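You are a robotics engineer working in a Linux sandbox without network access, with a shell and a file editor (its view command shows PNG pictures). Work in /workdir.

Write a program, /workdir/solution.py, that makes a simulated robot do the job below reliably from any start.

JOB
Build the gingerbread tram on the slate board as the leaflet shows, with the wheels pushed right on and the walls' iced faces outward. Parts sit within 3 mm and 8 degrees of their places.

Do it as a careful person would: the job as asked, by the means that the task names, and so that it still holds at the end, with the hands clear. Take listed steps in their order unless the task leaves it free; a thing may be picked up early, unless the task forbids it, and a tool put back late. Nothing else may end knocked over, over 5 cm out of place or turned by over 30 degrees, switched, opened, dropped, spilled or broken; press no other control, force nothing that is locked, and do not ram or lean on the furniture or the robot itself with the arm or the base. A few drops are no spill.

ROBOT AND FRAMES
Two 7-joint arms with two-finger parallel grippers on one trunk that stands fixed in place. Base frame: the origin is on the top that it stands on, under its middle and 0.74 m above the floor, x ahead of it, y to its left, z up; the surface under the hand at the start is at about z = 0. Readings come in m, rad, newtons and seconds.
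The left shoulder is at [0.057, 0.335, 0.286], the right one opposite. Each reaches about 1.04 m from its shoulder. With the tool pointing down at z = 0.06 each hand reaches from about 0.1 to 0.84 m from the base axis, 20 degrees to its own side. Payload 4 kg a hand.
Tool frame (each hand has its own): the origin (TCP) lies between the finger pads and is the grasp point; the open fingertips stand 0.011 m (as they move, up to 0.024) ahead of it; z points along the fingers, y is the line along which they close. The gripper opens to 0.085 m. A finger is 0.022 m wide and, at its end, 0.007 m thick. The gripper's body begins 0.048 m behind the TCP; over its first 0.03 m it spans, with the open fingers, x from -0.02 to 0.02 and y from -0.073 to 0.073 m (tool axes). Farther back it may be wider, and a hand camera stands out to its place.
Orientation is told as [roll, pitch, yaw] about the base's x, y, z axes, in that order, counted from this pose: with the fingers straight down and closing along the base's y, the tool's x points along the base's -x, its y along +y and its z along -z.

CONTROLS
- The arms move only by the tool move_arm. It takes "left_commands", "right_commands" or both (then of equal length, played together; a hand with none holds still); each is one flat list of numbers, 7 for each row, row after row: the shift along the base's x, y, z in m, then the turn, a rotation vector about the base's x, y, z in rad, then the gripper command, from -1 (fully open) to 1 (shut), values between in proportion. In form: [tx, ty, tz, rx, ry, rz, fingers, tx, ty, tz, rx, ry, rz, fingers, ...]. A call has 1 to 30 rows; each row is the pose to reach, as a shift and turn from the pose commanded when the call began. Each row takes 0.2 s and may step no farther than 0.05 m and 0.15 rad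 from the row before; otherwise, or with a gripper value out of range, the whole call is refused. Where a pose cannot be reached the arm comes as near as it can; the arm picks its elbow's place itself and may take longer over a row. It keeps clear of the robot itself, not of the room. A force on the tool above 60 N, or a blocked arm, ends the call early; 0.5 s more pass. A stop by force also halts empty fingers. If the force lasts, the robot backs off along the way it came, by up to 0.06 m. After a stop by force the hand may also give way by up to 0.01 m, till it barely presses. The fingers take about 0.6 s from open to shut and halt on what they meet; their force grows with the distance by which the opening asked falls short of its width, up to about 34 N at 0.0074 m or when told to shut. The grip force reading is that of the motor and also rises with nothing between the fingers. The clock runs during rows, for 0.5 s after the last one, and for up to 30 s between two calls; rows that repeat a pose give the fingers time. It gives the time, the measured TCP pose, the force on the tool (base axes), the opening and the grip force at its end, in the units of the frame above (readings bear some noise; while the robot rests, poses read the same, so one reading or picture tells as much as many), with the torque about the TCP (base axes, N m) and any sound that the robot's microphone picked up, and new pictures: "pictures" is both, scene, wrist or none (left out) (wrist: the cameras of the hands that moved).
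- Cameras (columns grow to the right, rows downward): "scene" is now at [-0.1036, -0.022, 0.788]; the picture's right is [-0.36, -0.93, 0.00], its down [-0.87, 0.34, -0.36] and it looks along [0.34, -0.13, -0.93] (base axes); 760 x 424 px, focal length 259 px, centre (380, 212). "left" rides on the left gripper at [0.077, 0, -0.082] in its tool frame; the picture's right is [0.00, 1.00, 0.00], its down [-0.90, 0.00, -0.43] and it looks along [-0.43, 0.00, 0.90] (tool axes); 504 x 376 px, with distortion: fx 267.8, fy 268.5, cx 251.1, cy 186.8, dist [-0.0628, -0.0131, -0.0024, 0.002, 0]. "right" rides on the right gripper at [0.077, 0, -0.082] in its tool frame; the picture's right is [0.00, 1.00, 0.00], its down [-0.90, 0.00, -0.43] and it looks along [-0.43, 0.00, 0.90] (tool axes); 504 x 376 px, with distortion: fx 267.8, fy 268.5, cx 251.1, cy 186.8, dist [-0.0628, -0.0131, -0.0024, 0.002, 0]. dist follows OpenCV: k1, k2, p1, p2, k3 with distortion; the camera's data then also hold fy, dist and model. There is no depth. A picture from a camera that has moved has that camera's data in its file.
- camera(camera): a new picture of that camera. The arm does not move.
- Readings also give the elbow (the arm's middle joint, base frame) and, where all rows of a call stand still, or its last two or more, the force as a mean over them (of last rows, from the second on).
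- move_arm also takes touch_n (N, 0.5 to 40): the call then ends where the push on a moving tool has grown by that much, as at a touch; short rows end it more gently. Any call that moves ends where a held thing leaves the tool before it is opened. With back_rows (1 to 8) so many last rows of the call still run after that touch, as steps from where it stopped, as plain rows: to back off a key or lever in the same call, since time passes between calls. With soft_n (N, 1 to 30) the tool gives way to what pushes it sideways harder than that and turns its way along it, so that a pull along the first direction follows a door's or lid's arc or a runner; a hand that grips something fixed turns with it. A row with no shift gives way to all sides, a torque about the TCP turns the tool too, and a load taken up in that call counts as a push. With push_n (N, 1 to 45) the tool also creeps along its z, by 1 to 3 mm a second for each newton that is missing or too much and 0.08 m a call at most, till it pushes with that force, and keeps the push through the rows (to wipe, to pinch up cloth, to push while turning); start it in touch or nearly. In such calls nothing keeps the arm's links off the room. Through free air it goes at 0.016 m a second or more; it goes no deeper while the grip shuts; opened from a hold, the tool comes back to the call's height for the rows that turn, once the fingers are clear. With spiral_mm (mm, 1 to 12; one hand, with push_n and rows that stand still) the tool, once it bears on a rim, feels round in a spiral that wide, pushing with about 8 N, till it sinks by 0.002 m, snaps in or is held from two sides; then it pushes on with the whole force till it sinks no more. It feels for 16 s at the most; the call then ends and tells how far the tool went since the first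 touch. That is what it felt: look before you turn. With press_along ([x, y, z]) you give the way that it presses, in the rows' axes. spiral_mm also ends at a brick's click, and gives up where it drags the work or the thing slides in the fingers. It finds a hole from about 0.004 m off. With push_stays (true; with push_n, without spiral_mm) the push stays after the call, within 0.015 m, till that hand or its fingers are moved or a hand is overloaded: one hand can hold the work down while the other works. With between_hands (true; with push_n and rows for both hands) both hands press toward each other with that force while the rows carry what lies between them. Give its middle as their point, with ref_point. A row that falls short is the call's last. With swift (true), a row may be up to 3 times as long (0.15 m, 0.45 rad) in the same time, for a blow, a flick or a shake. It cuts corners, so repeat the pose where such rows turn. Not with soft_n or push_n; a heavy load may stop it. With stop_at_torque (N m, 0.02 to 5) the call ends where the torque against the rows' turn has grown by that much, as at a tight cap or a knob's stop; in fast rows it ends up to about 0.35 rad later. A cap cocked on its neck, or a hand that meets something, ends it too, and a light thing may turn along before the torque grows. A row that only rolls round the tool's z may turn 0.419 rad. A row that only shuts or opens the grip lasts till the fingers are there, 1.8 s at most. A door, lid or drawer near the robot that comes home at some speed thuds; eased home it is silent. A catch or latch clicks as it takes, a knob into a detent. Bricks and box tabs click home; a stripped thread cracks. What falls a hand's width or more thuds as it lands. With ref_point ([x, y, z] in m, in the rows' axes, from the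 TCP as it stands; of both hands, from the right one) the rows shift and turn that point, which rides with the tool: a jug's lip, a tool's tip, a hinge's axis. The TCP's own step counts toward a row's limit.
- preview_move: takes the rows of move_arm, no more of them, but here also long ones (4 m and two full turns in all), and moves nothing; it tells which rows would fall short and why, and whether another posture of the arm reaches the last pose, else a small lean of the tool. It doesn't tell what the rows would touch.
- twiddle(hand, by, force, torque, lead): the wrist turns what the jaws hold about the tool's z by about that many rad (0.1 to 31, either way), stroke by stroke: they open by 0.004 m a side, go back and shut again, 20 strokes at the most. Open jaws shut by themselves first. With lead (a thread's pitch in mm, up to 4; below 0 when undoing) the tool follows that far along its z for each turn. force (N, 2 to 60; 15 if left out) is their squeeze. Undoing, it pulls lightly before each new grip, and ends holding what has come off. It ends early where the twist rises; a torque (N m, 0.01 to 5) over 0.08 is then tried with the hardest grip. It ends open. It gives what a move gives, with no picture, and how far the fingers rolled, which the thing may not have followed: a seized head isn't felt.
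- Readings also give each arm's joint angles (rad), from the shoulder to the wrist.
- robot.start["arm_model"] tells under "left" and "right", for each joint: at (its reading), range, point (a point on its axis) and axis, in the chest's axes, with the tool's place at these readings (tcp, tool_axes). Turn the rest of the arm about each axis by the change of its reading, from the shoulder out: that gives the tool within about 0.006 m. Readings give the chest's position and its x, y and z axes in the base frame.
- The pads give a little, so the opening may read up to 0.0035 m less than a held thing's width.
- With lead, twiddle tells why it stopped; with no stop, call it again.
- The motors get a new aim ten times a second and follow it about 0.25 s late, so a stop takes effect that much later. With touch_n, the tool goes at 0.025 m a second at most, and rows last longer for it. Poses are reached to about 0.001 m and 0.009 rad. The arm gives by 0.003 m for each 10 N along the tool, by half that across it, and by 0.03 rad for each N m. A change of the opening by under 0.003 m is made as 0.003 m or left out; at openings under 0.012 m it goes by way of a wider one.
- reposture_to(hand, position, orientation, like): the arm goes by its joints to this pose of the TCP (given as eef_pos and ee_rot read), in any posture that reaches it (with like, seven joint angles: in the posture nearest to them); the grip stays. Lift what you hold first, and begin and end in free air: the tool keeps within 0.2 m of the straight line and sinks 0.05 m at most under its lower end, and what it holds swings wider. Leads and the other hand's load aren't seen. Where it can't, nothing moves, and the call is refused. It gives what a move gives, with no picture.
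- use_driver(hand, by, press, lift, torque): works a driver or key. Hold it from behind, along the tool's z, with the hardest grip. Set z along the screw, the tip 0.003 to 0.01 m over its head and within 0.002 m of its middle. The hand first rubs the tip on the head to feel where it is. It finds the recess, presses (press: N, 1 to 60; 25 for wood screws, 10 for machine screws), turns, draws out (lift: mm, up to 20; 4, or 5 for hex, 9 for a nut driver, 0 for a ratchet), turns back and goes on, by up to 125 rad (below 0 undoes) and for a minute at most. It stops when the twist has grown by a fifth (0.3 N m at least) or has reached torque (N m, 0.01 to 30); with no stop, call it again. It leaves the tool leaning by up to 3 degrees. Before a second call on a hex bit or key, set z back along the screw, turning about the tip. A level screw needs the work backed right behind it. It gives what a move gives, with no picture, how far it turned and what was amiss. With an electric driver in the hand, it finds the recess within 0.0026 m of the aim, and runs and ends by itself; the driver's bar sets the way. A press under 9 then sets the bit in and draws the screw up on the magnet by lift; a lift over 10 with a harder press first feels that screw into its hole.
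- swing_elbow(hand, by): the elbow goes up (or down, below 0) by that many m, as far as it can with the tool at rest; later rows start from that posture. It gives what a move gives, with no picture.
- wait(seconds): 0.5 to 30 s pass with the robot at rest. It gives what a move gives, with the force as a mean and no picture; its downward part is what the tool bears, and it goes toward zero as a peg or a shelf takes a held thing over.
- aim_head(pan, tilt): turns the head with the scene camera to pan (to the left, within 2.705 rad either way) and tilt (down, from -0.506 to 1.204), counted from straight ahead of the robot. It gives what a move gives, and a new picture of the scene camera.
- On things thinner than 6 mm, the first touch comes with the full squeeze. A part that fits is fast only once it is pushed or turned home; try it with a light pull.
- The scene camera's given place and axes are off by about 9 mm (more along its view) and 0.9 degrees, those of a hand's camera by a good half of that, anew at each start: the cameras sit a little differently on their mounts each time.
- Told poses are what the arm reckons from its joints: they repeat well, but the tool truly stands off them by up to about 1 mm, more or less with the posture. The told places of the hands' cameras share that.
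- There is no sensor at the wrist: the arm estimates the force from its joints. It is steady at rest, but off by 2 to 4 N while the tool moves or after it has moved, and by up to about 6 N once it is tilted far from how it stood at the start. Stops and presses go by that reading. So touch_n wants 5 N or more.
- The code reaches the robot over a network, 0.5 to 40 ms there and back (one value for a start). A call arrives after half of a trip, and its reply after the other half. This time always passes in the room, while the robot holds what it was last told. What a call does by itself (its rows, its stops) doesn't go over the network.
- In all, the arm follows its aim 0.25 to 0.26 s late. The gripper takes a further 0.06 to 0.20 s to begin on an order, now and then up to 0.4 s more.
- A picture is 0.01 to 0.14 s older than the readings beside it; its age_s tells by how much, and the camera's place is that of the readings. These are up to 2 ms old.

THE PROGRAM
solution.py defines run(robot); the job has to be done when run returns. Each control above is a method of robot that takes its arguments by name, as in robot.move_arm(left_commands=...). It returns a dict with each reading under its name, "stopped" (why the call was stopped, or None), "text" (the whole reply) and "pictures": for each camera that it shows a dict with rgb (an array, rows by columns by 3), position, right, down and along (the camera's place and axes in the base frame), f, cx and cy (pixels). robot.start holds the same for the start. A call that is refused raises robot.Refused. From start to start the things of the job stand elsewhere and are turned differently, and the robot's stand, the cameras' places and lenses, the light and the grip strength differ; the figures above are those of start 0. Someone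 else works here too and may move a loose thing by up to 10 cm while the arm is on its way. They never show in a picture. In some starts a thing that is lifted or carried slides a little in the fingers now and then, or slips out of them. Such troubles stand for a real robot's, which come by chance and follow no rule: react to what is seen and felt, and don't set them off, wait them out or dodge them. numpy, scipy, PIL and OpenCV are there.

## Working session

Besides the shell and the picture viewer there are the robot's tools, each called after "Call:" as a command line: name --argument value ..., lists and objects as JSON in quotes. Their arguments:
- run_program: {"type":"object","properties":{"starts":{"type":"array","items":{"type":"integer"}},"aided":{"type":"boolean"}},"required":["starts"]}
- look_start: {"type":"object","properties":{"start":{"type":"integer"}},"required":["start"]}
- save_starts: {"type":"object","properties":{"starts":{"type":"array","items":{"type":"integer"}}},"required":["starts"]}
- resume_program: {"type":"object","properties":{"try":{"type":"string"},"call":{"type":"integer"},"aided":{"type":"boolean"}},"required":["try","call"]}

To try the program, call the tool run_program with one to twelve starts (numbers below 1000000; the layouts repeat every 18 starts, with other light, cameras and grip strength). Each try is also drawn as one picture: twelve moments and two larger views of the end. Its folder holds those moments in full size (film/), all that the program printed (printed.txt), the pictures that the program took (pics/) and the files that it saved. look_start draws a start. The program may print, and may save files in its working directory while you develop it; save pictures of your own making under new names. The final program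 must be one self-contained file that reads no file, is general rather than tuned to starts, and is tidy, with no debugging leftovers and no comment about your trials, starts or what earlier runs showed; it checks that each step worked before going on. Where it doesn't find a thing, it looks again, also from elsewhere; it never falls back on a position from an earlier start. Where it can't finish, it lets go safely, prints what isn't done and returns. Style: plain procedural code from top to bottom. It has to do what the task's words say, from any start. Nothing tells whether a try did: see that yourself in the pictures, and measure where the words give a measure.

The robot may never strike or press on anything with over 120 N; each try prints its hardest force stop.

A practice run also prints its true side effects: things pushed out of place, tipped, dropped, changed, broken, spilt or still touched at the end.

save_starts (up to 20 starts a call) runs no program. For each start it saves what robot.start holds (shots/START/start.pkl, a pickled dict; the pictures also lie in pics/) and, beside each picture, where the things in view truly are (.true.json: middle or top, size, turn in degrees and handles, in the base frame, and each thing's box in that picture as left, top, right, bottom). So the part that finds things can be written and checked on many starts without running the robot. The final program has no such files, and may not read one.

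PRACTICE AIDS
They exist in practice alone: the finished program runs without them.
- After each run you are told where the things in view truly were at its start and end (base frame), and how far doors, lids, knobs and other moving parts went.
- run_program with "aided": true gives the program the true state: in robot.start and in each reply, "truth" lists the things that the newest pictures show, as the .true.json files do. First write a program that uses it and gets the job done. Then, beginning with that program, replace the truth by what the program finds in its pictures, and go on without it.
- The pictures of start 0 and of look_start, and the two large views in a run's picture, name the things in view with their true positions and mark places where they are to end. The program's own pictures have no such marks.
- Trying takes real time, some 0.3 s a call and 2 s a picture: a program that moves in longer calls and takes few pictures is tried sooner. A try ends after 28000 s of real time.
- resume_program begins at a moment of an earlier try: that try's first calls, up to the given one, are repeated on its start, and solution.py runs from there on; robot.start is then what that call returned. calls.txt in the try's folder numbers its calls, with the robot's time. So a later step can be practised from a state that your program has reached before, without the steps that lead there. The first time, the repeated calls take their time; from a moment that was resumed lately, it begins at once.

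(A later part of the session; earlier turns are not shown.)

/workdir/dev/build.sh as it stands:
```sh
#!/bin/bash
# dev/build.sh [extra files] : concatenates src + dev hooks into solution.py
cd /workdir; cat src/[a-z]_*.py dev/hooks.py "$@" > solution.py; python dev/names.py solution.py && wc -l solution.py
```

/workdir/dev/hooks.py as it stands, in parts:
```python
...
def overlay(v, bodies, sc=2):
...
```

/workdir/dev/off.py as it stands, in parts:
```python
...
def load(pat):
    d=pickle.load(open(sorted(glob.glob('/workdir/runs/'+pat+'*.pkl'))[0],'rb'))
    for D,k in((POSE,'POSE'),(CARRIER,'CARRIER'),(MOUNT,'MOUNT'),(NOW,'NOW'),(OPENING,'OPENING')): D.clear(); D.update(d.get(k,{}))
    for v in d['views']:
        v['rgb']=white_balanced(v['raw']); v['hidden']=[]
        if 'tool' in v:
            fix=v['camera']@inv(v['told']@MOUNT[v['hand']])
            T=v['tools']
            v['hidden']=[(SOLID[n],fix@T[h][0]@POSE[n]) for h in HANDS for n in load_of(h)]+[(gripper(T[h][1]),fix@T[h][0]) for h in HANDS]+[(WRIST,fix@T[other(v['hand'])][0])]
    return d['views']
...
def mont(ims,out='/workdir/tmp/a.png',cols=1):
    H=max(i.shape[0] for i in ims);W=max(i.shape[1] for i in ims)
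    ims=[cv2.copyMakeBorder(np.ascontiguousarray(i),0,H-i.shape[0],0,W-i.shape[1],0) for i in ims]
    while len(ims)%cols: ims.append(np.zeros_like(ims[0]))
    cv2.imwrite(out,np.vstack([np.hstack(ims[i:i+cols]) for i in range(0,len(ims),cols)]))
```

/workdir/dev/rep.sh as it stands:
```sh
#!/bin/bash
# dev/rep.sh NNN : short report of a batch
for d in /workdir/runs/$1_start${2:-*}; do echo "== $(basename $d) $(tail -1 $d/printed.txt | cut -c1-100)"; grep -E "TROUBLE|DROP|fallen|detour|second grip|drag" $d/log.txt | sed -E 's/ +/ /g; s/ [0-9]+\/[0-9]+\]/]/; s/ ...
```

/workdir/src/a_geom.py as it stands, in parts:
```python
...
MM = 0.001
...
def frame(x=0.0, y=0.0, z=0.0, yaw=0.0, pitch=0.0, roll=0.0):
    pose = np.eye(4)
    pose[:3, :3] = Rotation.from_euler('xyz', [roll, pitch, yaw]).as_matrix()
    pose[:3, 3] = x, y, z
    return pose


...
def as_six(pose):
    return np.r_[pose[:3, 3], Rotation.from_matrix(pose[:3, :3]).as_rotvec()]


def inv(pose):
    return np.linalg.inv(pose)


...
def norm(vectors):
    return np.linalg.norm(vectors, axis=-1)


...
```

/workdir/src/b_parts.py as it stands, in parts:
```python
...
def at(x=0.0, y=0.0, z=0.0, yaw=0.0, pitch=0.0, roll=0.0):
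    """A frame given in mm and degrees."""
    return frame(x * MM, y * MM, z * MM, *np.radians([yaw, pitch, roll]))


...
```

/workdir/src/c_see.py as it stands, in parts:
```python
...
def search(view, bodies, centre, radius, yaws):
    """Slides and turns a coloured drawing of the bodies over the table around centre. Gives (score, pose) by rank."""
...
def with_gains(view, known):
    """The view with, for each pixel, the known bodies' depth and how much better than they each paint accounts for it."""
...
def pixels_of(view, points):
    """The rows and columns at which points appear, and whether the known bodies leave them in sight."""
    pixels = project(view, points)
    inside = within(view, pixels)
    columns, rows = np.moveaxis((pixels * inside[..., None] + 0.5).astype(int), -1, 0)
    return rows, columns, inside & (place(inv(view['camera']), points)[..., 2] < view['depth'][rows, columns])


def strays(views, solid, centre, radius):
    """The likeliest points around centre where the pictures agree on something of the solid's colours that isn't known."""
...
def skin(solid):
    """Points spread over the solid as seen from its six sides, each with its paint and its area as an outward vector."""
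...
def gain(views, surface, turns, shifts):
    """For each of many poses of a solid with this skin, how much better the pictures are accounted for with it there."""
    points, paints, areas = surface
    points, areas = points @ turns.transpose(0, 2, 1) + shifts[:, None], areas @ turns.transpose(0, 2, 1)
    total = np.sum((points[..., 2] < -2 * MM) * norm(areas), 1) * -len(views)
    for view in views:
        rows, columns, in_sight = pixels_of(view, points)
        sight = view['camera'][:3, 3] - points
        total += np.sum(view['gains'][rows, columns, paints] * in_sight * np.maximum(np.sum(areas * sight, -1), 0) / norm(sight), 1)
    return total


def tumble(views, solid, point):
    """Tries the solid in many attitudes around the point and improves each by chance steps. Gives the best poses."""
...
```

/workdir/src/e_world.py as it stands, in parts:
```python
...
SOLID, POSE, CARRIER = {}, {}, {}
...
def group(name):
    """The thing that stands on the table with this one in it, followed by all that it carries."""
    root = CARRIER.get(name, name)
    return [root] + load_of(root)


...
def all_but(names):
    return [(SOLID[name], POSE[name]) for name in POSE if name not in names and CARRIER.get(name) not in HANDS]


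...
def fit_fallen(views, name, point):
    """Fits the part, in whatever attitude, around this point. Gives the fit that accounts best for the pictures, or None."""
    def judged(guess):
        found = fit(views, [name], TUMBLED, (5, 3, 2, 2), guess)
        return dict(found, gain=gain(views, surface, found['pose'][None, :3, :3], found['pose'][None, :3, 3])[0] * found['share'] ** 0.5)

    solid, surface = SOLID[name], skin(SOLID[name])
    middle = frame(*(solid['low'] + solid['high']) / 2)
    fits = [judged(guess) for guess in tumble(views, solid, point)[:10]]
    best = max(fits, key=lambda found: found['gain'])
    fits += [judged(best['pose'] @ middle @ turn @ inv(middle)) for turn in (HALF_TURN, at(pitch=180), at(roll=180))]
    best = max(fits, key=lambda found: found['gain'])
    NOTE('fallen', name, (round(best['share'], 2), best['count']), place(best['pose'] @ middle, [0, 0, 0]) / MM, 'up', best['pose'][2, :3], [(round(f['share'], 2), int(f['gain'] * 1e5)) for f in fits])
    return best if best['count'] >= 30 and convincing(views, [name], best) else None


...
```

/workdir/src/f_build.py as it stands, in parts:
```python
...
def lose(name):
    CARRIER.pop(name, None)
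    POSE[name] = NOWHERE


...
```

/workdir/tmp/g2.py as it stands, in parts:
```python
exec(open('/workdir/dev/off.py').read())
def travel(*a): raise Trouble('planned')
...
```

```bash
cd /workdir && cat > tmp/q3.py <<'EOF'
exec(open('/workdir/dev/off.py').read())
import re
_N0=NOTE
def NOTE(*a): pass
exec(open(sys.argv[1]).read()) if sys.argv[1].endswith('.py') else None
cases=['035_start10/s483','035_start10/s509','035_start10/s535','035_start10/s561','035_start13/s422','035_start13/s508','035_start13/s659','035_start13/s780','035_start17/s273','035_start17/s358','035_start17/s471','034_start13/s375','035_start1/s171','035_start13/s226']
_rng=np.random.default_rng
for c in cases[int(sys.argv[2])::int(sys.argv[3])]:
    f=glob.glob('/workdir/runs/'+c+'*close.pkl')[0]; name=re.search(r's\d+_(.*)_close',f).group(1).replace('_',' ')
    vs=load(c); lose(name); vs=[with_gains(v,all_but([])) for v in vs]
    v=vs[0]; ctr=v['camera'][:3,3]+v['camera'][:3,:3]@[0,-0.146,1]*0.25
    pts=strays(vs,SOLID[name],ctr,0.12)
    out=[];t=time.time()
    for seed in range(4):
        np.random.default_rng=lambda s=None:_rng(seed)
        r=fit_fallen(vs,name,pts[0]) if pts else None
        out.append('%.2f/%d'%(r['share'],r['gain']*1e5) if r else '-')
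    print(c,name,len(vs),out,'%.1fs'%((time.time()-t)/4),flush=True)
EOF
export OMP_NUM_THREADS=1 OPENBLAS_NUM_THREADS=1; (python tmp/q3.py x 0 2 > tmp/o1.txt & python tmp/q3.py x 1 2 > tmp/o2.txt; wait); sort tmp/o1.txt tmp/o2.txt
```

```text
034_start13/s375 end wall 2 3 ['0.83/2286', '0.83/2286', '0.83/2287', '0.83/2287'] 2.8s
035_start1/s171 wheel 3 5 ['0.64/328', '0.61/320', '0.62/324', '0.66/335'] 3.9s
035_start10/s483 side wall 1 5 ['0.86/5577', '0.86/5573', '-', '0.53/4445'] 7.6s
035_start10/s509 side wall 1 5 ['0.91/5703', '0.88/5608', '0.89/5613', '0.88/5609'] 7.2s
035_start10/s535 side wall 1 5 ['0.85/5405', '0.87/5671', '0.85/5405', '0.88/5679'] 7.4s
035_start10/s561 side wall 1 5 ['0.89/5713', '0.89/5725', '0.83/5345', '0.89/5719'] 7.3s
035_start13/s226 wheel 4 5 ['0.86/486', '0.93/505', '0.86/507', '0.87/500'] 3.6s
035_start13/s422 end wall 2 4 ['0.84/6272', '0.84/6263', '0.84/6263', '0.84/6263'] 3.8s
035_start13/s508 side wall 1 5 ['0.70/3333', '0.70/3314', '0.71/3333', '0.71/3334'] 6.5s
035_start13/s659 sign 1 4 ['0.92/648', '0.92/646', '0.91/642', '0.92/649'] 3.6s
035_start13/s780 pantograph 5 ['0.71/996', '0.71/1000', '0.70/995', '0.70/991'] 3.8s
035_start17/s273 floor 2 ['0.91/6563', '0.91/6563', '0.91/6563', '0.91/6563'] 2.1s
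035_start17/s358 end wall 1 5 ['0.97/2815', '0.97/2813', '0.96/2807', '0.97/2815'] 4.8s
035_start17/s471 side wall 1 5 ['1.00/4890', '1.00/4898', '1.00/4890', '1.00/4891'] 7.1s
```

```bash
cd /workdir && python - <<'EOF'
import re
p='src/e_world.py'; s=open(p).read()
old=s[s.index("    solid, surface = SOLID[name], skin(SOLID[name])\n    middle = frame("):s.index("    NOTE('fallen', name")]
new='''    solid, surface, fits = SOLID[name], skin(SOLID[name]), []
    middle = frame(*(solid['low'] + solid['high']) / 2)
    for _ in range(2):
        fits += [judged(guess) for guess in tumble(views, solid, point)[:6]]
        best = max(fits, key=lambda found: found['gain'])
        fits += [judged(best['pose'] @ middle @ at(yaw=yaw, roll=roll) @ inv(middle)) for yaw in (0, 180) for roll in (0, 180)]
        best = max(fits, key=lambda found: found['gain'])
        point = (best['pose'] @ middle)[:3, 3]
'''
s=s.replace(old,new); open(p,'w').write(s)
EOF
dev/build.sh; export OMP_NUM_THREADS=1 OPENBLAS_NUM_THREADS=1; (python tmp/q3.py x 0 2 > tmp/o1.txt & python tmp/q3.py x 1 2 > tmp/o2.txt; wait); sort tmp/o1.txt tmp/o2.txt
```

```text
unused: []
1711 solution.py
034_start13/s375 end wall 2 3 ['0.83/2286', '0.83/2286', '0.83/2289', '0.83/2287'] 5.0s
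035_start1/s171 wheel 3 5 ['0.60/319', '0.65/326', '0.62/324', '0.60/316'] 6.9s
035_start10/s483 side wall 1 5 ['0.86/5577', '0.86/5577', '-', '0.53/4445'] 14.2s
035_start10/s509 side wall 1 5 ['0.89/5614', '0.50/4612', '0.51/4553', '0.89/5615'] 14.3s
035_start10/s535 side wall 1 5 ['0.88/5677', '0.88/5688', '0.88/5688', '0.88/5677'] 13.4s
035_start10/s561 side wall 1 5 ['0.89/5719', '0.89/5725', '0.89/5720', '0.69/4948'] 13.7s
035_start13/s226 wheel 4 5 ['0.92/506', '0.86/501', '0.88/509', '0.87/500'] 6.4s
035_start13/s422 end wall 2 4 ['0.84/6258', '0.84/6263', '0.84/6262', '0.84/6263'] 7.1s
035_start13/s508 side wall 1 5 ['0.71/3336', '0.71/3329', '0.71/3341', '0.73/3358'] 11.8s
035_start13/s659 sign 1 4 ['0.92/648', '0.92/646', '0.92/648', '0.92/649'] 6.9s
035_start13/s780 pantograph 5 ['0.71/996', '0.71/1000', '0.71/1005', '0.71/994'] 7.2s
035_start17/s273 floor 2 ['0.91/6563', '0.91/6563', '0.91/6558', '0.91/6563'] 4.2s
035_start17/s358 end wall 1 5 ['0.97/2816', '0.97/2813', '0.97/2815', '0.96/2808'] 7.8s
035_start17/s471 side wall 1 5 ['1.00/4890', '1.00/4898', '1.00/4890', '1.00/4891'] 11.5s
```

```bash
cd /workdir && cat > tmp/q4.py <<'EOF'
exec(open('/workdir/dev/off.py').read())
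_rng=np.random.default_rng
name='side wall 1'
vs=load('035_start10/s483'); lose(name); vs=[with_gains(v,all_but([])) for v in vs]
v=vs[0]; ctr=v['camera'][:3,3]+v['camera'][:3,:3]@[0,-0.146,1]*0.25
pts=strays(vs,SOLID[name],ctr,0.12)
S=skin(SOLID[name]); mid=frame(*(SOLID[name]['low']+SOLID[name]['high'])/2)
g=lambda P:int(1e5*gain(vs,S,P[None,:3,:3],P[None,:3,3])[0])
best=fit_fallen(vs,name,pts[0])['pose']; print(g(best), (best@mid)[:3,3]/MM, best[:3,:3])
for seed in range(5):
    np.random.default_rng=lambda s=None:_rng(seed)
    ps=tumble(vs,SOLID[name],pts[0])
    print(seed,[(g(P),int(np.degrees(norm(as_six(inv(best)@P)[3:]))),int(norm((P@mid-best@mid)[:3,3])/MM)) for P in ps[:12]])
ims=[cv2.resize(overlay(v,all_but([name])+[(SOLID[name],best)],2),(504,376)) for v in vs]
mont(ims,cols=3)
EOF
python tmp/q4.py
```

```text
stray [ 428.32 -142.13   21.  ] 0.387
fallen side wall 1 (0.86, 475) [ 437.09 -150.16   41.97] up [ 0.   -0.39  0.92] [(0.52, 4434), (0.69, 4493), (0.48, 4346), (0.45, 4283), (0.39, 3432), (0.3, 2898), (0.53, 3725), (0.12, 613), (0.09, -172), (0.49, 3562), (0.49, 3833), (0.43, 2681), (0.43, 3693), (0.86, 5577), (0.5, 4049), (0.83, 5290), (0.86, 5577), (0.29, 1271), (0.32, 1564), (0.83, 5303)]
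6023 [ 437.09 -150.16   41.97] [[-0.38 -0.85 -0.36]
 [ 0.92 -0.35 -0.15]
 [ 0.   -0.39  0.92]]
0 [(6408, 179, 22), (6331, 179, 28), (6281, 176, 21), (6184, 178, 25), (6142, 179, 16), (6132, 63, 26), (6123, 61, 25), (6121, 59, 22), (6070, 176, 12), (6020, 52, 26), (5996, 178, 14), (5935, 48, 23)]
1 [(6375, 178, 23), (6260, 178, 23), (6216, 179, 24), (6164, 3, 0), (6161, 179, 28), (6132, 54, 24), (6127, 3, 2), (6100, 51, 31), (6093, 57, 23), (6055, 58, 24), (6017, 175, 22), (5996, 6, 5)]
2 [(6524, 179, 21), (6443, 178, 24), (6438, 177, 23), (6426, 176, 22), (6423, 179, 23), (6384, 177, 24), (6326, 177, 23), (6275, 54, 27), (6220, 176, 25), (6180, 178, 21), (6175, 177, 21), (6141, 179, 31)]
3 [(6476, 178, 26), (6461, 177, 22), (6441, 50, 23), (6344, 177, 25), (6310, 179, 17), (6296, 179, 26), (6266, 175, 22), (6263, 52, 23), (6262, 179, 27), (6247, 178, 20), (6220, 50, 24), (6180, 179, 24)]
4 [(6660, 179, 22), (6371, 177, 23), (6335, 179, 20), (6279, 179, 22), (6230, 177, 22), (6218, 50, 23), (6201, 175, 21), (6162, 177, 23), (6138, 178, 3), (6089, 178, 24), (6053, 48, 21), (6033, 55, 29)]
```

View /workdir/tmp/a.png

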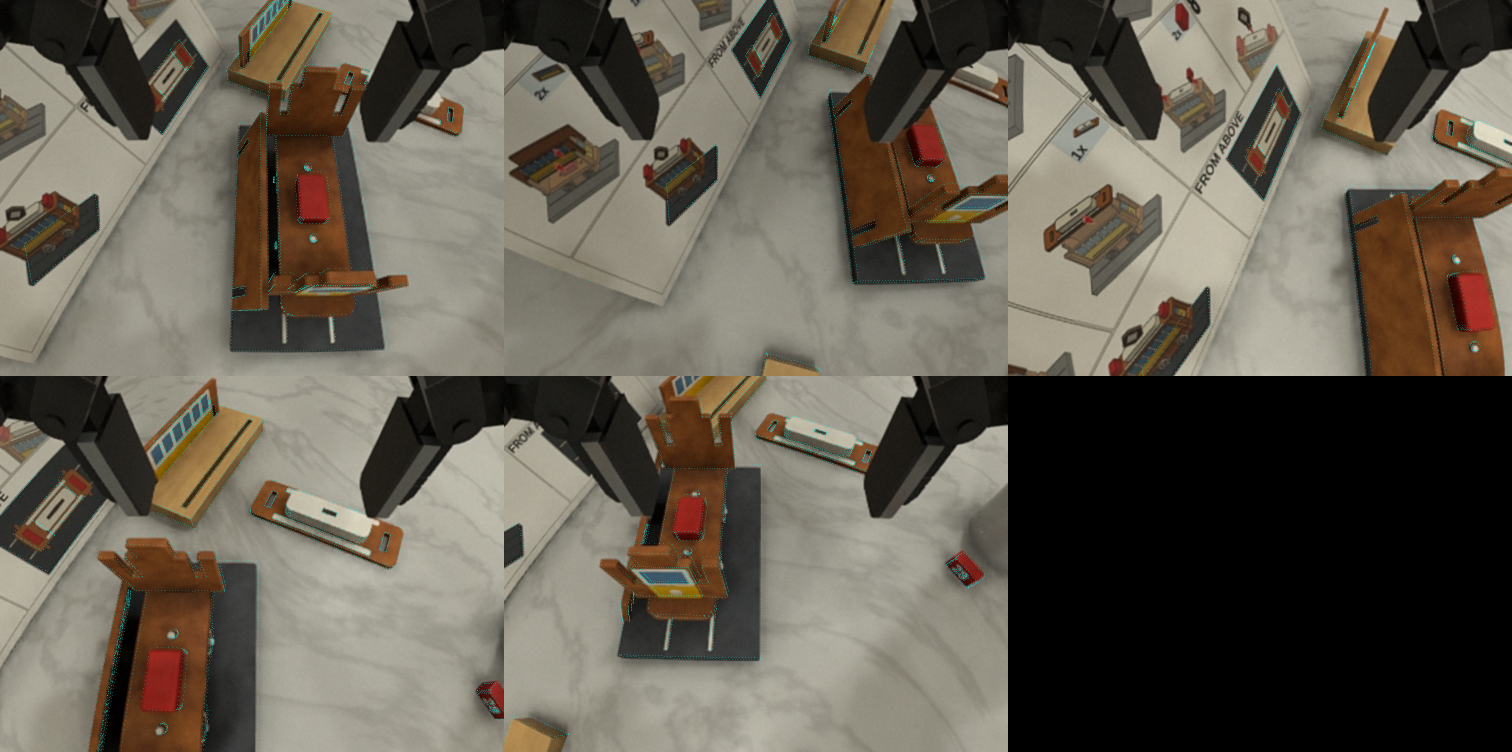

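```bash
cd /workdir && python - <<'EOF'
p='src/c_see.py'; s=open(p).read()
old=s[s.index("    total = np.sum((points[..., 2] < -2 * MM)"):s.index("    return total\n")]
new='''    total = np.sum((points[..., 2] < -2 * MM) * norm(areas), 1) * -15 * len(views)
    for view in views:
        rows, columns, in_sight = pixels_of(view, points)
        sight = view['camera'][:3, 3] - points
        solid_angles = np.maximum(np.sum(areas * sight, -1), 0) / norm(sight) ** 3
        total += np.sum(view['gains'][rows, columns, paints] * in_sight * solid_angles, 1)
'''
s=s.replace(old,new); open(p,'w').write(s)
EOF
dev/build.sh; sed -i 's/1e5/1e4/' tmp/q3.py tmp/q4.py; sed -i "s/f\['gain'\] \* 1e5/f['gain'] * 1e4/" src/e_world.py; python tmp/q4.py;  export OMP_NUM_THREADS=1 OPENBLAS_NUM_THREADS=1; (python tmp/q3.py x 0 2 > tmp/o1.txt & python tmp/q3.py x 1 2 > tmp/o2.txt; wait); sort tmp/o1.txt tmp/o2.txt
```

```text
unused: []
1712 solution.py
stray [ 428.32 -142.13   21.  ] 0.387
fallen side wall 1 (0.86, 476) [ 437.09 -150.17   41.97] up [ 0.   -0.39  0.92] [(0.86, 89222), (0.83, 84114), (0.83, 84293), (0.83, 84214), (0.85, 88950), (0.86, 89289), (0.86, 89290), (0.29, 21647), (0.32, 24232), (0.83, 84257), (0.85, 88952), (0.86, 89312), (0.85, 89176), (0.85, 89073), (0.83, 84308), (0.83, 84355), (0.86, 89468), (0.29, 21695), (0.32, 24200), (0.83, 84106)]
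9643 [ 437.09 -150.17   41.97] [[-0.38 -0.85 -0.36]
 [ 0.92 -0.35 -0.15]
 [ 0.   -0.39  0.92]]
0 [(9965, 3, 0), (9661, 178, 2), (9653, 178, 1), (9629, 179, 2), (9478, 7, 2), (9449, 0, 4), (9278, 174, 4), (9096, 3, 5), (8970, 178, 5), (8959, 178, 7), (8901, 178, 21), (8898, 2, 5)]
1 [(9736, 4, 1), (9616, 179, 1), (9535, 176, 3), (9528, 4, 4), (9481, 6, 3), (9138, 4, 4), (9096, 175, 3), (9008, 173, 11), (8836, 175, 12), (8757, 54, 23), (8737, 6, 10), (8734, 178, 21)]
2 [(9952, 2, 0), (9925, 3, 2), (9812, 2, 2), (9754, 179, 2), (9739, 6, 2), (9704, 5, 4), (9680, 179, 4), (9329, 174, 4), (8973, 8, 4), (8872, 6, 8), (8797, 51, 22), (8628, 16, 6)]
3 [(9781, 5, 4), (9743, 6, 4), (9692, 5, 6), (9692, 178, 2), (9654, 178, 4), (9651, 177, 3), (9630, 5, 5), (9576, 2, 2), (9551, 1, 3), (9406, 175, 4), (9097, 2, 2), (8937, 17, 6)]
4 [(9760, 3, 2), (9380, 178, 2), (9369, 178, 2), (9348, 175, 4), (9240, 178, 7), (9133, 177, 7), (8922, 4, 2), (8809, 55, 22), (8760, 176, 8), (8690, 179, 4), (8654, 12, 7), (8496, 179, 18)]
034_start13/s375 end wall 2 3 ['0.83/3442', '0.83/3442', '0.83/3442', '0.83/3442'] 5.3s
035_start1/s171 wheel 3 5 ['0.65/417', '0.67/408', '0.68/410', '0.63/413'] 6.8s
035_start10/s483 side wall 1 5 ['0.86/8946', '0.87/8992', '0.86/8938', '0.86/8937'] 12.1s
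035_start10/s509 side wall 1 5 ['0.89/9087', '0.89/9096', '0.89/9085', '0.90/9176'] 12.2s
035_start10/s535 side wall 1 5 ['0.88/9071', '0.88/9078', '0.88/9072', '0.89/9109'] 11.8s
035_start10/s561 side wall 1 5 ['0.89/9236', '0.89/9244', '0.89/9246', '0.89/9234'] 11.8s
035_start13/s226 wheel 4 5 ['0.90/621', '0.86/616', '0.89/617', '0.85/614'] 6.6s
035_start13/s422 end wall 2 4 ['0.84/8622', '0.84/8609', '0.84/8616', '0.84/8616'] 7.0s
035_start13/s508 side wall 1 5 ['0.71/4055', '0.72/4050', '0.72/4059', '0.71/4046'] 11.6s
035_start13/s659 sign 1 4 ['0.92/767', '0.92/767', '0.92/761', '0.92/762'] 6.7s
035_start13/s780 pantograph 5 ['0.76/1340', '0.71/1341', '0.71/1340', '0.71/1341'] 7.2s
035_start17/s273 floor 2 ['0.91/9511', '0.91/9518', '0.91/9504', '0.91/9518'] 4.1s
035_start17/s358 end wall 1 5 ['0.97/4611', '0.97/4611', '0.97/4612', '0.97/4612'] 7.9s
035_start17/s471 side wall 1 5 ['1.00/6228', '1.00/6223', '1.00/6225', '1.00/6223'] 11.6s
```

```bash
cd /workdir && python - <<'EOF'
p='src/e_world.py'; s=open(p).read()
old=s[s.index("    solid, surface, fits = SOLID[name]"):s.index("    NOTE('fallen', name")]
new='''    solid, surface = SOLID[name], skin(SOLID[name])
    middle = frame(*(solid['low'] + solid['high']) / 2)
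    fits = [judged(guess) for guess in tumble(views, solid, point)[:10]]
    best = max(fits, key=lambda found: found['gain'])
    fits += [judged(best['pose'] @ middle @ at(yaw=yaw, roll=roll) @ inv(middle)) for yaw in (0, 180) for roll in (0, 180)]
    best = max(fits, key=lambda found: found['gain'])
'''
s=s.replace(old,new); open(p,'w').write(s)
EOF
dev/build.sh dev/x7.py
```

```text
unused: []
1743 solution.py
```

Call:
run_program --starts '[1,10,13]'

```text
start 1: the program ran to its end; ended at 1143 s after 547 calls; force stops 0; side effects: none; picture: runs/036_start1/film.png
truly, at the start (base frame, m): slate board middle [0.379, 0.061, 0.03], turned -88.0 degrees; chocolate wheel middle [0.177, 0.246, 0.02], turned -103.0 degrees; chocolate wheel middle [0.226, 0.235, 0.02], turned -103.0 degrees; chocolate wheel middle [0.161, 0.178, 0.02], turned -103.0 degrees; chocolate wheel middle [0.21, 0.167, 0.02], turned -103.0 degrees; gingerbread floor middle [0.11, -0.084, 0.012], turned -80.0 degrees; gingerbread end wall middle [0.428, 0.363, 0.053], turned -104.0 degrees; gingerbread end wall middle [0.399, 0.246, 0.053], turned -104.0 degrees; gingerbread side wall middle [0.463, -0.245, 0.036], turned -77.0 degrees; gingerbread side wall middle [0.514, -0.233, 0.036], turned -77.0 degrees; gingerbread roof middle [0.31, -0.245, 0.01], turned -155.0 degrees; marzipan sign middle [0.277, -0.003, 0.009], turned -68.0 degrees; marzipan sign middle [0.197, 0.087, 0.009], turned -179.0 degrees; chocolate pantograph middle [0.232, 0.364, 0.033], turned -115.0 degrees; biscuit holder middle [0.488, -0.239, 0.01], turned -77.0 degrees; biscuit holder middle [0.414, 0.305, 0.011], turned -104.0 degrees
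truly, at the end (base frame, m): slate board middle [0.379, 0.061, 0.03], turned -88.0 degrees; gingerbread floor middle [0.379, 0.06, 0.058], turned 91.0 degrees; gingerbread end wall middle [0.377, 0.131, 0.087], turned -179.0 degrees; gingerbread end wall middle [0.38, -0.01, 0.087], turned 1.0 degrees; gingerbread side wall middle [0.429, 0.061, 0.042], turned -89.0 degrees; gingerbread side wall middle [0.514, -0.233, 0.036], turned -77.0 degrees; gingerbread roof middle [0.31, -0.245, 0.01], turned -155.0 degrees; marzipan sign middle [0.277, -0.003, 0.009], turned -68.0 degrees; marzipan sign middle [0.197, 0.087, 0.009], turned -179.0 degrees; chocolate pantograph middle [0.232, 0.364, 0.033], turned -115.0 degrees; biscuit holder middle [0.232, 0.364, 0.01], turned -115.0 degrees
Trying the wheel 3 again: the held thing left the tool (harness)
Trying the wheel 3 again: the wheel 3 has slipped out of the fingers
Trying the wheel 4 again: the held thing left the tool (harness)
Trying the side wall 1 again: the side wall 1 has slipped out of the fingers
Trying the side wall 1 again: the side wall 1 is not where it was seen
Trying the side wall 1 again: the side wall 1 has its iced face the other way
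Trying the side wall 1 again: the side wall 1 is not where it was seen
Trying the side wall 1 again: the side wall 1 has its iced face the other way
Stopping: the side wall 1 could not be set in
Not done: side wall 1, side wall 2, roof, sign 1, sign 2, pantograph

start 10: the program ran to its end; ended at 1563 s after 767 calls; force stops 0; side effects: none; picture: runs/036_start10/film.png
truly, at the start (base frame, m): slate board middle [0.39, -0.17, 0.03], turned -67.0 degrees; chocolate wheel middle [0.151, 0.072, 0.02], turned -89.0 degrees; chocolate wheel middle [0.201, 0.073, 0.02], turned -89.0 degrees; chocolate wheel middle [0.152, 0.002, 0.02], turned -89.0 degrees; chocolate wheel middle [0.202, 0.003, 0.02], turned -89.0 degrees; gingerbread end wall middle [0.414, 0.201, 0.053], turned -82.0 degrees; gingerbread end wall middle [0.432, 0.082, 0.053], turned -82.0 degrees; gingerbread side wall middle [0.47, -0.414, 0.036], turned -93.0 degrees; gingerbread side wall middle [0.521, -0.417, 0.036], turned -93.0 degrees; gingerbread roof middle [0.321, -0.387, 0.01], turned 178.0 degrees; marzipan sign middle [0.113, -0.26, 0.009], turned -36.0 degrees; marzipan sign middle [0.094, -0.044, 0.009], turned -57.0 degrees; chocolate pantograph middle [0.305, 0.213, 0.033], turned -99.0 degrees; biscuit holder middle [0.496, -0.416, 0.01], turned -93.0 degrees; biscuit holder middle [0.423, 0.142, 0.011], turned -82.0 degrees; leaflet middle [0.659, -0.162, 0.133], turned -89.0 degrees
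truly, at the end (base frame, m): slate board middle [0.391, -0.169, 0.03], turned -68.0 degrees; chocolate wheel middle [0.36, -0.147, 0.03], turned -68.0 degrees; chocolate wheel middle [0.385, -0.206, 0.03], turned 112.0 degrees; gingerbread floor middle [0.39, -0.169, 0.058], turned -67.0 degrees; gingerbread end wall middle [0.364, -0.105, 0.087], turned -157.0 degrees; gingerbread end wall middle [0.418, -0.234, 0.087], turned 23.0 degrees; gingerbread side wall middle [0.369, -0.179, 0.086], turned -67.0 degrees; gingerbread side wall middle [0.412, -0.161, 0.086], turned 113.0 degrees; gingerbread roof middle [0.391, -0.169, 0.126], turned 113.0 degrees; marzipan sign middle [0.364, -0.105, 0.131], turned 23.0 degrees; marzipan sign middle [0.416, -0.235, 0.136], turned -157.0 degrees; chocolate pantograph middle [0.305, 0.213, 0.033], turned -99.0 degrees
No picture from there: no hand gets there
Trying the wheel 1 again: the held thing left the tool (harness)
Trying the wheel 2 again: the held thing left the tool (harness)
Trying the wheel 4 again: the held thing left the tool (harness)
Trying the wheel 4 again: the wheel 4 is not where it was seen
Trying the side wall 1 again: the held thing left the tool (harness)
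Trying the sign 2 again: the held thing left the tool (harness)
Trying the sign 2 again: the sign 2 and its place are not both to be seen
Trying the sign 2 again: the sign 2 does not sit in its place
Trying the sign 2 again: the sign 2 has been moved
Trying the sign 2 again: the sign 2 has been moved
Stopping: the sign 2 could not be set in
Not done: sign 2, pantograph

start 13: the program ran to its end; ended at 2712 s after 982 calls; force stops 0; side effects: none; picture: runs/036_start13/film.png
truly, at the start (base frame, m): slate board middle [0.306, -0.071, 0.03], turned -82.0 degrees; chocolate wheel middle [0.253, 0.209, 0.02], turned -106.0 degrees; chocolate wheel middle [0.301, 0.195, 0.02], turned -106.0 degrees; chocolate wheel middle [0.234, 0.141, 0.02], turned -106.0 degrees; chocolate wheel middle [0.282, 0.128, 0.02], turned -106.0 degrees; gingerbread floor middle [0.306, -0.326, 0.012], turned 27.0 degrees; gingerbread end wall middle [0.476, 0.248, 0.053], turned -115.0 degrees; gingerbread end wall middle [0.426, 0.139, 0.053], turned -115.0 degrees; gingerbread side wall middle [0.478, -0.34, 0.036], turned -87.0 degrees; gingerbread side wall middle [0.53, -0.337, 0.036], turned -87.0 degrees; gingerbread roof middle [0.491, -0.126, 0.01], turned 90.0 degrees; marzipan sign middle [0.495, -0.002, 0.009], turned -174.0 degrees; chocolate pantograph middle [0.341, 0.296, 0.033], turned -62.0 degrees; biscuit holder middle [0.451, 0.193, 0.011], turned -115.0 degrees; biscuit holder middle [0.267, 0.168, 0.006], turned -106.0 degrees; biscuit holder middle [0.341, 0.296, 0.01], turned -62.0 degrees
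truly, at the end (base frame, m): slate board middle [0.302, -0.07, 0.03], turned -80.0 degrees; chocolate wheel middle [0.278, -0.042, 0.03], turned 100.0 degrees; chocolate wheel middle [0.288, -0.105, 0.03], turned 100.0 degrees; gingerbread floor middle [0.302, -0.07, 0.058], turned 100.0 degrees; gingerbread end wall middle [0.304, 0.114, 0.042], turned 36.0 degrees; gingerbread end wall middle [0.387, 0.001, 0.043], turned -145.0 degrees; gingerbread side wall middle [0.385, 0.086, 0.025], turned -53.0 degrees; gingerbread side wall middle [0.346, 0.057, 0.019], turned 126.0 degrees; gingerbread roof middle [0.396, 0.092, 0.013], turned 127.0 degrees; marzipan sign middle [0.083, -0.019, 0.009], turned 101.0 degrees; marzipan sign middle [0.291, -0.004, 0.065], turned -169.0 degrees; chocolate pantograph middle [0.341, 0.296, 0.033], turned -62.0 degrees
Trying the wheel 4 again: the held thing left the tool (harness)
Trying the end wall 2 again: the held thing left the tool (harness)
Trying the roof again: stopped (right hand): the held thing left the tool; the commanded pose is now the measured one
Trying the sign 1 again: the held thing left the tool (harness)
Trying the sign 1 again: the sign 1 does not sit in its place
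No picture from there: no hand gets there
Trying the sign 1 again: the board is nowhere to be seen
No picture from there: no hand gets there
Trying the sign 1 again: the board is nowhere to be seen
Trying the sign 1 again: the sign 1 was hemmed in
Stopping: the sign 1 could not be set in
Not done: sign 1, sign 2, pantograph
```

```bash
cd /workdir && dev/rep.sh 036; ls runs/036_start13 | tail -30 | tr '\n' ' '; grep -n "" runs/036_start13/log.txt | tail -75 | cut -c1-200
```

```text
== 036_start1 Not done: side wall 1, side wall 2, roof, sign 1, sign 2, pantograph
[133] DROP wheel 3 move_arm [201.6 169.9 47.8] board [112.72 174.19 48.27]
[133] TROUBLE wheel 3 the held thing left the tool (harness)
[139] TROUBLE wheel 3 the wheel 3 has slipped out of the fingers
[168] fallen wheel 3 (0.38, 30) [201.67 91.3 7.77] up [-0.23 -0.95 -0.22]
[183] fallen wheel 3 (0.17, 21) [277.66 -4.48 9.32] up [ 0.3 -0.93 0.19]
[208] fallen wheel 3 (0.84, 75) [210.41 167.42 19.13] up [-0.74 -0.02 -0.68]
[256] DROP wheel 4 move_arm [428.3 10.5 98.6] board [-51.87 -48.18 98.36]
[256] TROUBLE wheel 4 the held thing left the tool (harness)
[286] fallen wheel 4 (0.84, 100) [420.31 9.54 28. ] up [ 0.71 0.06 -0.7 ]
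[429] TROUBLE side wall 1 the side wall 1 has slipped out of the fingers
[458] fallen side wall 1 (0.87, 368) [429.02 60.56 40.21] up [-0. -0.39 0.92]
[464] TROUBLE side wall 1 the side wall 1 is not where it was seen
[494] fallen side wall 1 (0.92, 310) [429.3 61.06 39.02] up [ 0.01 -0.39 0.92]
[500] TROUBLE side wall 1 the side wall 1 has its iced face the other way
[508] TROUBLE side wall 1 the side wall 1 is not where it was seen
[538] fallen side wall 1 (0.81, 297) [429.52 61. 39.17] up [ 0.01 -0.39 0.92]
[544] TROUBLE side wall 1 the side wall 1 has its iced face the other way
== 036_start10 Not done: sign 2, pantograph
[65] detour
[67] detour by rows
[75] detour
[77] detour by rows
[80] detour
[82] detour by rows
[85] detour
[87] detour by rows
[126] DROP wheel 1 move_arm [ 333.7 -158.6 82. ] board [32.19 47.24 81.71]
[126] TROUBLE wheel 1 the held thing left the tool (harness)
[156] fallen wheel 1 (0.85, 95) [ 342.89 -153.25 27.66] up [0.97 0.05 0.25]
[208] DROP wheel 2 move_arm [ 360.9 -216.7 48. ] board [-32.48 45.78 47.58]
[208] TROUBLE wheel 2 the held thing left the tool (harness)
[268] DROP wheel 4 reposture_to [ 449.7 -195.1 269.8] board [-45.42 -45.92 269.63]
[268] TROUBLE wheel 4 the held thing left the tool (harness)
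[296] fallen wheel 4 (0.87, 101) [ 442.03 -196.28 26.79] up [ 0.58 -0.01 -0.82]
[302] TROUBLE wheel 4 the wheel 4 is not where it was seen
[332] fallen wheel 4 (0.81, 111) [ 441.77 -196.27 27.26] up [-0.63 -0.02 -0.77]
[483] DROP side wall 1 move_arm [ 447.5 -145.8 235.1] board [ -0.19 -61.58 234.65]
[483] TROUBLE side wall 1 the held thing left the tool (harness)
[511] fallen side wall 1 (0.95, 910) [ 448.4 -145.54 44.13] up [0. 0.01 1. ]
[666] DROP sign 2 move_arm [ 333.3 -250.7 212.5] board [-52.81 85.43 212.11]
[666] TROUBLE sign 2 the held thing left the tool (harness)
[693] fallen sign 2 (0.94, 237) [ 335.59 -255.36 8.72] up [ 0.01 -0.01 1. ]
[712] TROUBLE sign 2 the sign 2 and its place are not both to be seen
[749] TROUBLE sign 2 the sign 2 does not sit in its place
[756] TROUBLE sign 2 the sign 2 has been moved
[764] TROUBLE sign 2 the sign 2 has been moved
== 036_start13 Not done: sign 1, sign 2, pantograph
[220] DROP wheel 4 move_arm [ 360.4 -115.5 235.6] board [-52.7 -48.04 235.92]
[220] TROUBLE wheel 4 the held thing left the tool (harness)
[249] fallen wheel 4 (0.81, 101) [338.74 -28.27 28.61] up [0.57 0.06 0.82]
[378] DROP end wall 2 move_arm [ 229.8 -151.9 208.3] board [-69.64 85.6 207.86]
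[378] TROUBLE end wall 2 the held thing left the tool (harness)
[401] fallen end wall 2 (0.95, 499) [ 230.81 -152.62 44.65] up [ 0. -0. 1.]
[514] TROUBLE roof stopped (right hand): the held thing left the tool; the commanded pose is now the measured one
[542] fallen roof (0.98, 2224) [ 472.62 -117.39 10.03] up [ 0. -0. 1.]
[599] DROP sign 1 move_arm [273.9 -4.3 211.1] board [ 69.89 16.73 211.91]
[599] TROUBLE sign 1 the held thing left the tool (harness)
[624] fallen sign 1 (0.99, 238) [166.16 -5.84 7.51] up [ 0.02 -1. -0.03]
[638] second grip ('right', 1, 0, 0, 0, 180) 1.992 1.040
[686] TROUBLE sign 1 the sign 1 does not sit in its place
[794] detour
[796] detour by rows
[798] detour
[800] detour by rows
[802] detour
[804] detour by rows
[827] TROUBLE sign 1 the board is nowhere to be seen
[917] detour
[919] detour by rows
[921] detour
[923] detour by rows
[925] detour
[927] detour by rows
[946] detour
[948] detour by rows
[950] detour
[952] detour by rows
s644_sign_1_meet.pkl s657_sign_1_place.jpg s657_sign_1_place.pkl s660_sign_1_place.jpg s660_sign_1_place.pkl s662_sign_1_place.jpg s662_sign_1_place.pkl s667_sign_1_place.jpg s667_sign_1_place.pkl s669_sign_1_place.jpg s669_sign_1_place.pkl s674_sign_1_place.jpg s674_sign_1_place.pkl s676_sign_1_place.jpg s676_sign_1_place.pkl s679_sign_1_place.jpg s679_sign_1_place.pkl s686_sign_1_check.jpg s686_sign_1_check.pkl s687_sign_1_trouble.jpg s687_sign_1_trouble.pkl s695_sign_1_pick.jpg s695_sign_1_pick.pkl s705_sign_1_no_board.jpg s705_sign_1_no_board.pkl s828_sign_1_trouble.jpg s828_sign_1_trouble.pkl s963_sign_1_trouble.jpg s963_sign_1_trouble.pkl solution.py 516:[879 2276/2006]   spot board [ -4.66 -49.16   0.57  -1.1    2.14 167.54] 0.150 96
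517:[879 2276/2009]   spot board [  4.58  49.5    0.69   0.57  -0.64 167.69] 0.160 105
518:[883 2309/2031]   spot board [-12.34  -3.24   0.36   5.86   4.9  168.42] 0.178 136
519:[883 2309/2033]   spot board [ 12.31   3.28   0.66  -4.39  -3.9  168.28] 0.184 146
520:[883 2309/2033] guess board 0.442 [217.11  -5.85]
521:[887 2319/2043]   spot board [ -22.43   50.27    0.33   -0.22    0.31 -229.42] 0.125 111
522:[887 2319/2045]   spot board [  23.35  -50.56    0.13   -0.17   -0.76 -228.1 ] 0.127 112
523:[887 2319/2045] guess board 0.437 [328.07 157.8 ]
524:[887 2319/2048]   spot board [ 10.85 -26.88  -0.73  -0.81  -0.54 -77.29] 0.187 133
525:[887 2319/2051]   spot board [-12.09  28.04  -2.28   6.08   1.55 -76.03] 0.204 149
526:[891 2334/2067]   spot board [  -37.17   -63.1      9.13    -2.34    -5.09 -1223.05] 0.173 111
527:[891 2334/2070]   spot board [   35.35    63.42     8.27     0.92     3.95 -1178.69] 0.182 125
528:[895 2345/2088] guess board 0.432 [338.86  36.33]
529:[895 2345/2091]   spot board [ -25.06  -42.03    0.55   13.03   -0.36 -462.86] 0.193 151
530:[895 2345/2094]   spot board [  24.95   41.82    0.49   -9.58   -2.22 -460.3 ] 0.191 151
531:[895 2345/2096]   spot board [ 63.29 -13.36   3.52   8.72   3.3   76.82] 0.204 113
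532:[895 2345/2099]   spot board [  30.76   53.35    1.83    3.32   -1.87 -461.77] 0.180 137
533:[899 2371/2118]   spot board [ -25.16  -41.02   -0.24   -6.44   -2.4  -459.35] 0.254 207
534:[899 2371/2121]   spot board [  24.81   41.25   -0.3     4.85   -1.27 -459.8 ] 0.221 172
535:[899 2371/2121] guess board 0.430 [ 408.83 -400.  ]
536:[899 2371/2123]   spot board [ 2.12 -0.79  0.16 -1.4  -0.39 81.91] 0.074 62
537:[899 2371/2126]   spot board [-2.17 -0.4  -0.19 -0.98  0.39 70.58] 0.085 73
538:[903 2396/2146]   spot board [ 4.4   5.08 -1.05  0.97 -0.85 50.46] 0.082 48
539:[903 2396/2148]   spot board [-4.43 -1.64  0.53 -0.61 -1.   12.94] 0.095 61
540:[903 2396/2148] guess board 0.426 [330.07 -31.5 ]
541:[903 2396/2151]   spot board [  21.99    7.82    0.33   13.03   -0.67 -461.57] 0.188 145
542:[903 2396/2154]   spot board [ -21.96   -7.74    0.41  -11.6    -0.57 -462.22] 0.172 133
543:[903 2396/2157]   spot board [  21.55    8.17    0.6    -2.8    -1.15 -461.83] 0.202 160
544:[903 2396/2160]   spot board [ -21.23   -7.56    2.24  -13.03    6.14 -465.97] 0.177 142
545:[908 2429/2186]   spot board [  21.51    8.01    0.69   -7.28   -1.48 -465.61] 0.257 176
546:[908 2429/2189]   spot board [ -21.27   -7.72    2.38   -1.22    4.09 -465.86] 0.260 178
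547:[912 2450/2213] guess board 0.432 [551.01 231.01]
548:[912 2450/2216]   spot board [ -78.72   11.23   -0.07    0.66    0.   -113.74] 0.114 57
549:[912 2450/2218]   spot board [  83.18  -11.62    1.36   -1.16    0.28 -103.05] 0.141 69
550:[916 2482/2240]   spot board [-70.7    5.96   1.12  -0.73  -3.85 231.6 ] 0.123 74
551:[916 2482/2243]   spot board [ 70.72  -5.79   1.33   0.01   4.56 227.52] 0.127 76
552:[916 2482/2243] guess board 0.429 [ 36.67 304.99]
553:[917 2482/2248] detour
554:[919 2506/2259] detour by rows
555:[920 2506/2259] preview left hand would fall short: row 4, 5, 6 (row 4: the arm would meet the robot's body; short by 0.031 m and 0.017 rad; no clear posture reaches the last pose from here)
556:[921 2506/2259] detour
557:[923 2507/2260] detour by rows
558:[924 2507/2260] preview left hand would fall short: row 7, 8, 9, 10 (row 7: the arm would meet the robot's body; short by 0.029 m and 0.07 rad; no clear posture reaches the last pose from here)
559:[925 2507/2260] detour
560:[927 2508/2261] detour by rows
561:[928 2508/2261] preview left hand would fall short: row 4, 5, 6 (row 4: the arm would meet the robot's body; short by 0.058 m and 0.07 rad; no clear posture reaches the last pose from here; it doe
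562:[928 2508/2261] guess board 0.426 [ 37.63 638.68]
563:[932 2518/2272]   spot board [ -12.48   63.62    5.23   39.77   38.7  1463.38] 0.206 130
564:[932 2518/2275]   spot board [  12.5   -63.74    5.11  -40.37  -38.01 1463.12] 0.201 129
565:[936 2531/2291] guess board 0.449 [ 457.48 -486.21]
566:[936 2531/2294]   spot board [  43.72    1.69   -1.9     0.73    1.56 -612.29] 0.113 80
567:[936 2531/2297]   spot board [ -43.75   -2.06   -2.25   -2.55   -2.96 -603.69] 0.101 71
568:[939 2547/2310]   spot board [ -6.94  -4.22  -3.96  -1.33   1.54 194.26] 0.088 61
569:[939 2547/2312]   spot board [  6.81   3.85  -4.44   1.51   0.33 186.1 ] 0.085 57
570:[939 2547/2312] guess board 0.449 [282.14 -71.57]
571:[939 2547/2315]   spot board [ -23.1   -34.37   -3.43  -10.3    -3.87 -550.49] 0.151 113
572:[939 2547/2318]   spot board [ -4.09   2.58  -0.64  -5.99   2.4  -70.44] 0.148 109
573:[939 2547/2321]   spot board [ -66.65    3.4    -1.5    -6.53    0.9  -355.95] 0.189 151
574:[939 2547/2324]   spot board [  66.73   -3.44   -1.51    6.82   -0.79 -355.95] 0.193 153
575:[944 2581/2350]   spot board [  20.31  -81.82    2.69   -8.69   -2.66 1213.68] 0.184 124
576:[944 2581/2353]   spot board [ -20.57   82.28    1.14   15.44    5.04 1214.95] 0.206 138
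577:[944 2581/2353] guess board 0.432 [  22.84 -297.16]
578:[946 2596/2363] detour
579:[948 2602/2367] detour by rows
580:[949 2602/2368] preview right hand would fall short: row 4, 5, 6 (row 4: the arm would meet the robot's body; short by 0.043 m and 0.035 rad; no clear posture reaches the last pose from here)
581:[950 2602/2368] detour
582:[952 2603/2369] detour by rows
583:[953 2603/2369] preview right hand would fall short: row 12, 13, 14, 15, 16 (row 12: the arm would meet the robot's body; short by 0.016 m and 0.07 rad; no clear posture reaches the last pose from
584:[955 2609/2373] detour
585:[957 2615/2378] detour by rows
586:[962 2620/2385]   spot board [ 37.92  47.92   1.56  -0.76  -0.16 187.82] 0.122 115
587:[962 2620/2388]   spot board [-37.29 -47.97   0.81   0.31   0.34 187.55] 0.126 119
588:[962 2620/2388] TROUBLE sign 1 the board is nowhere to be seen
589:[970 2649/3001] drag sign 1 left -0.082 [ 0.81 -1.05  9.11] [-33.82  -9.    -0.  ] 0.000
590:[980 2705/3022] TROUBLE sign 1 the sign 1 was hemmed in
```

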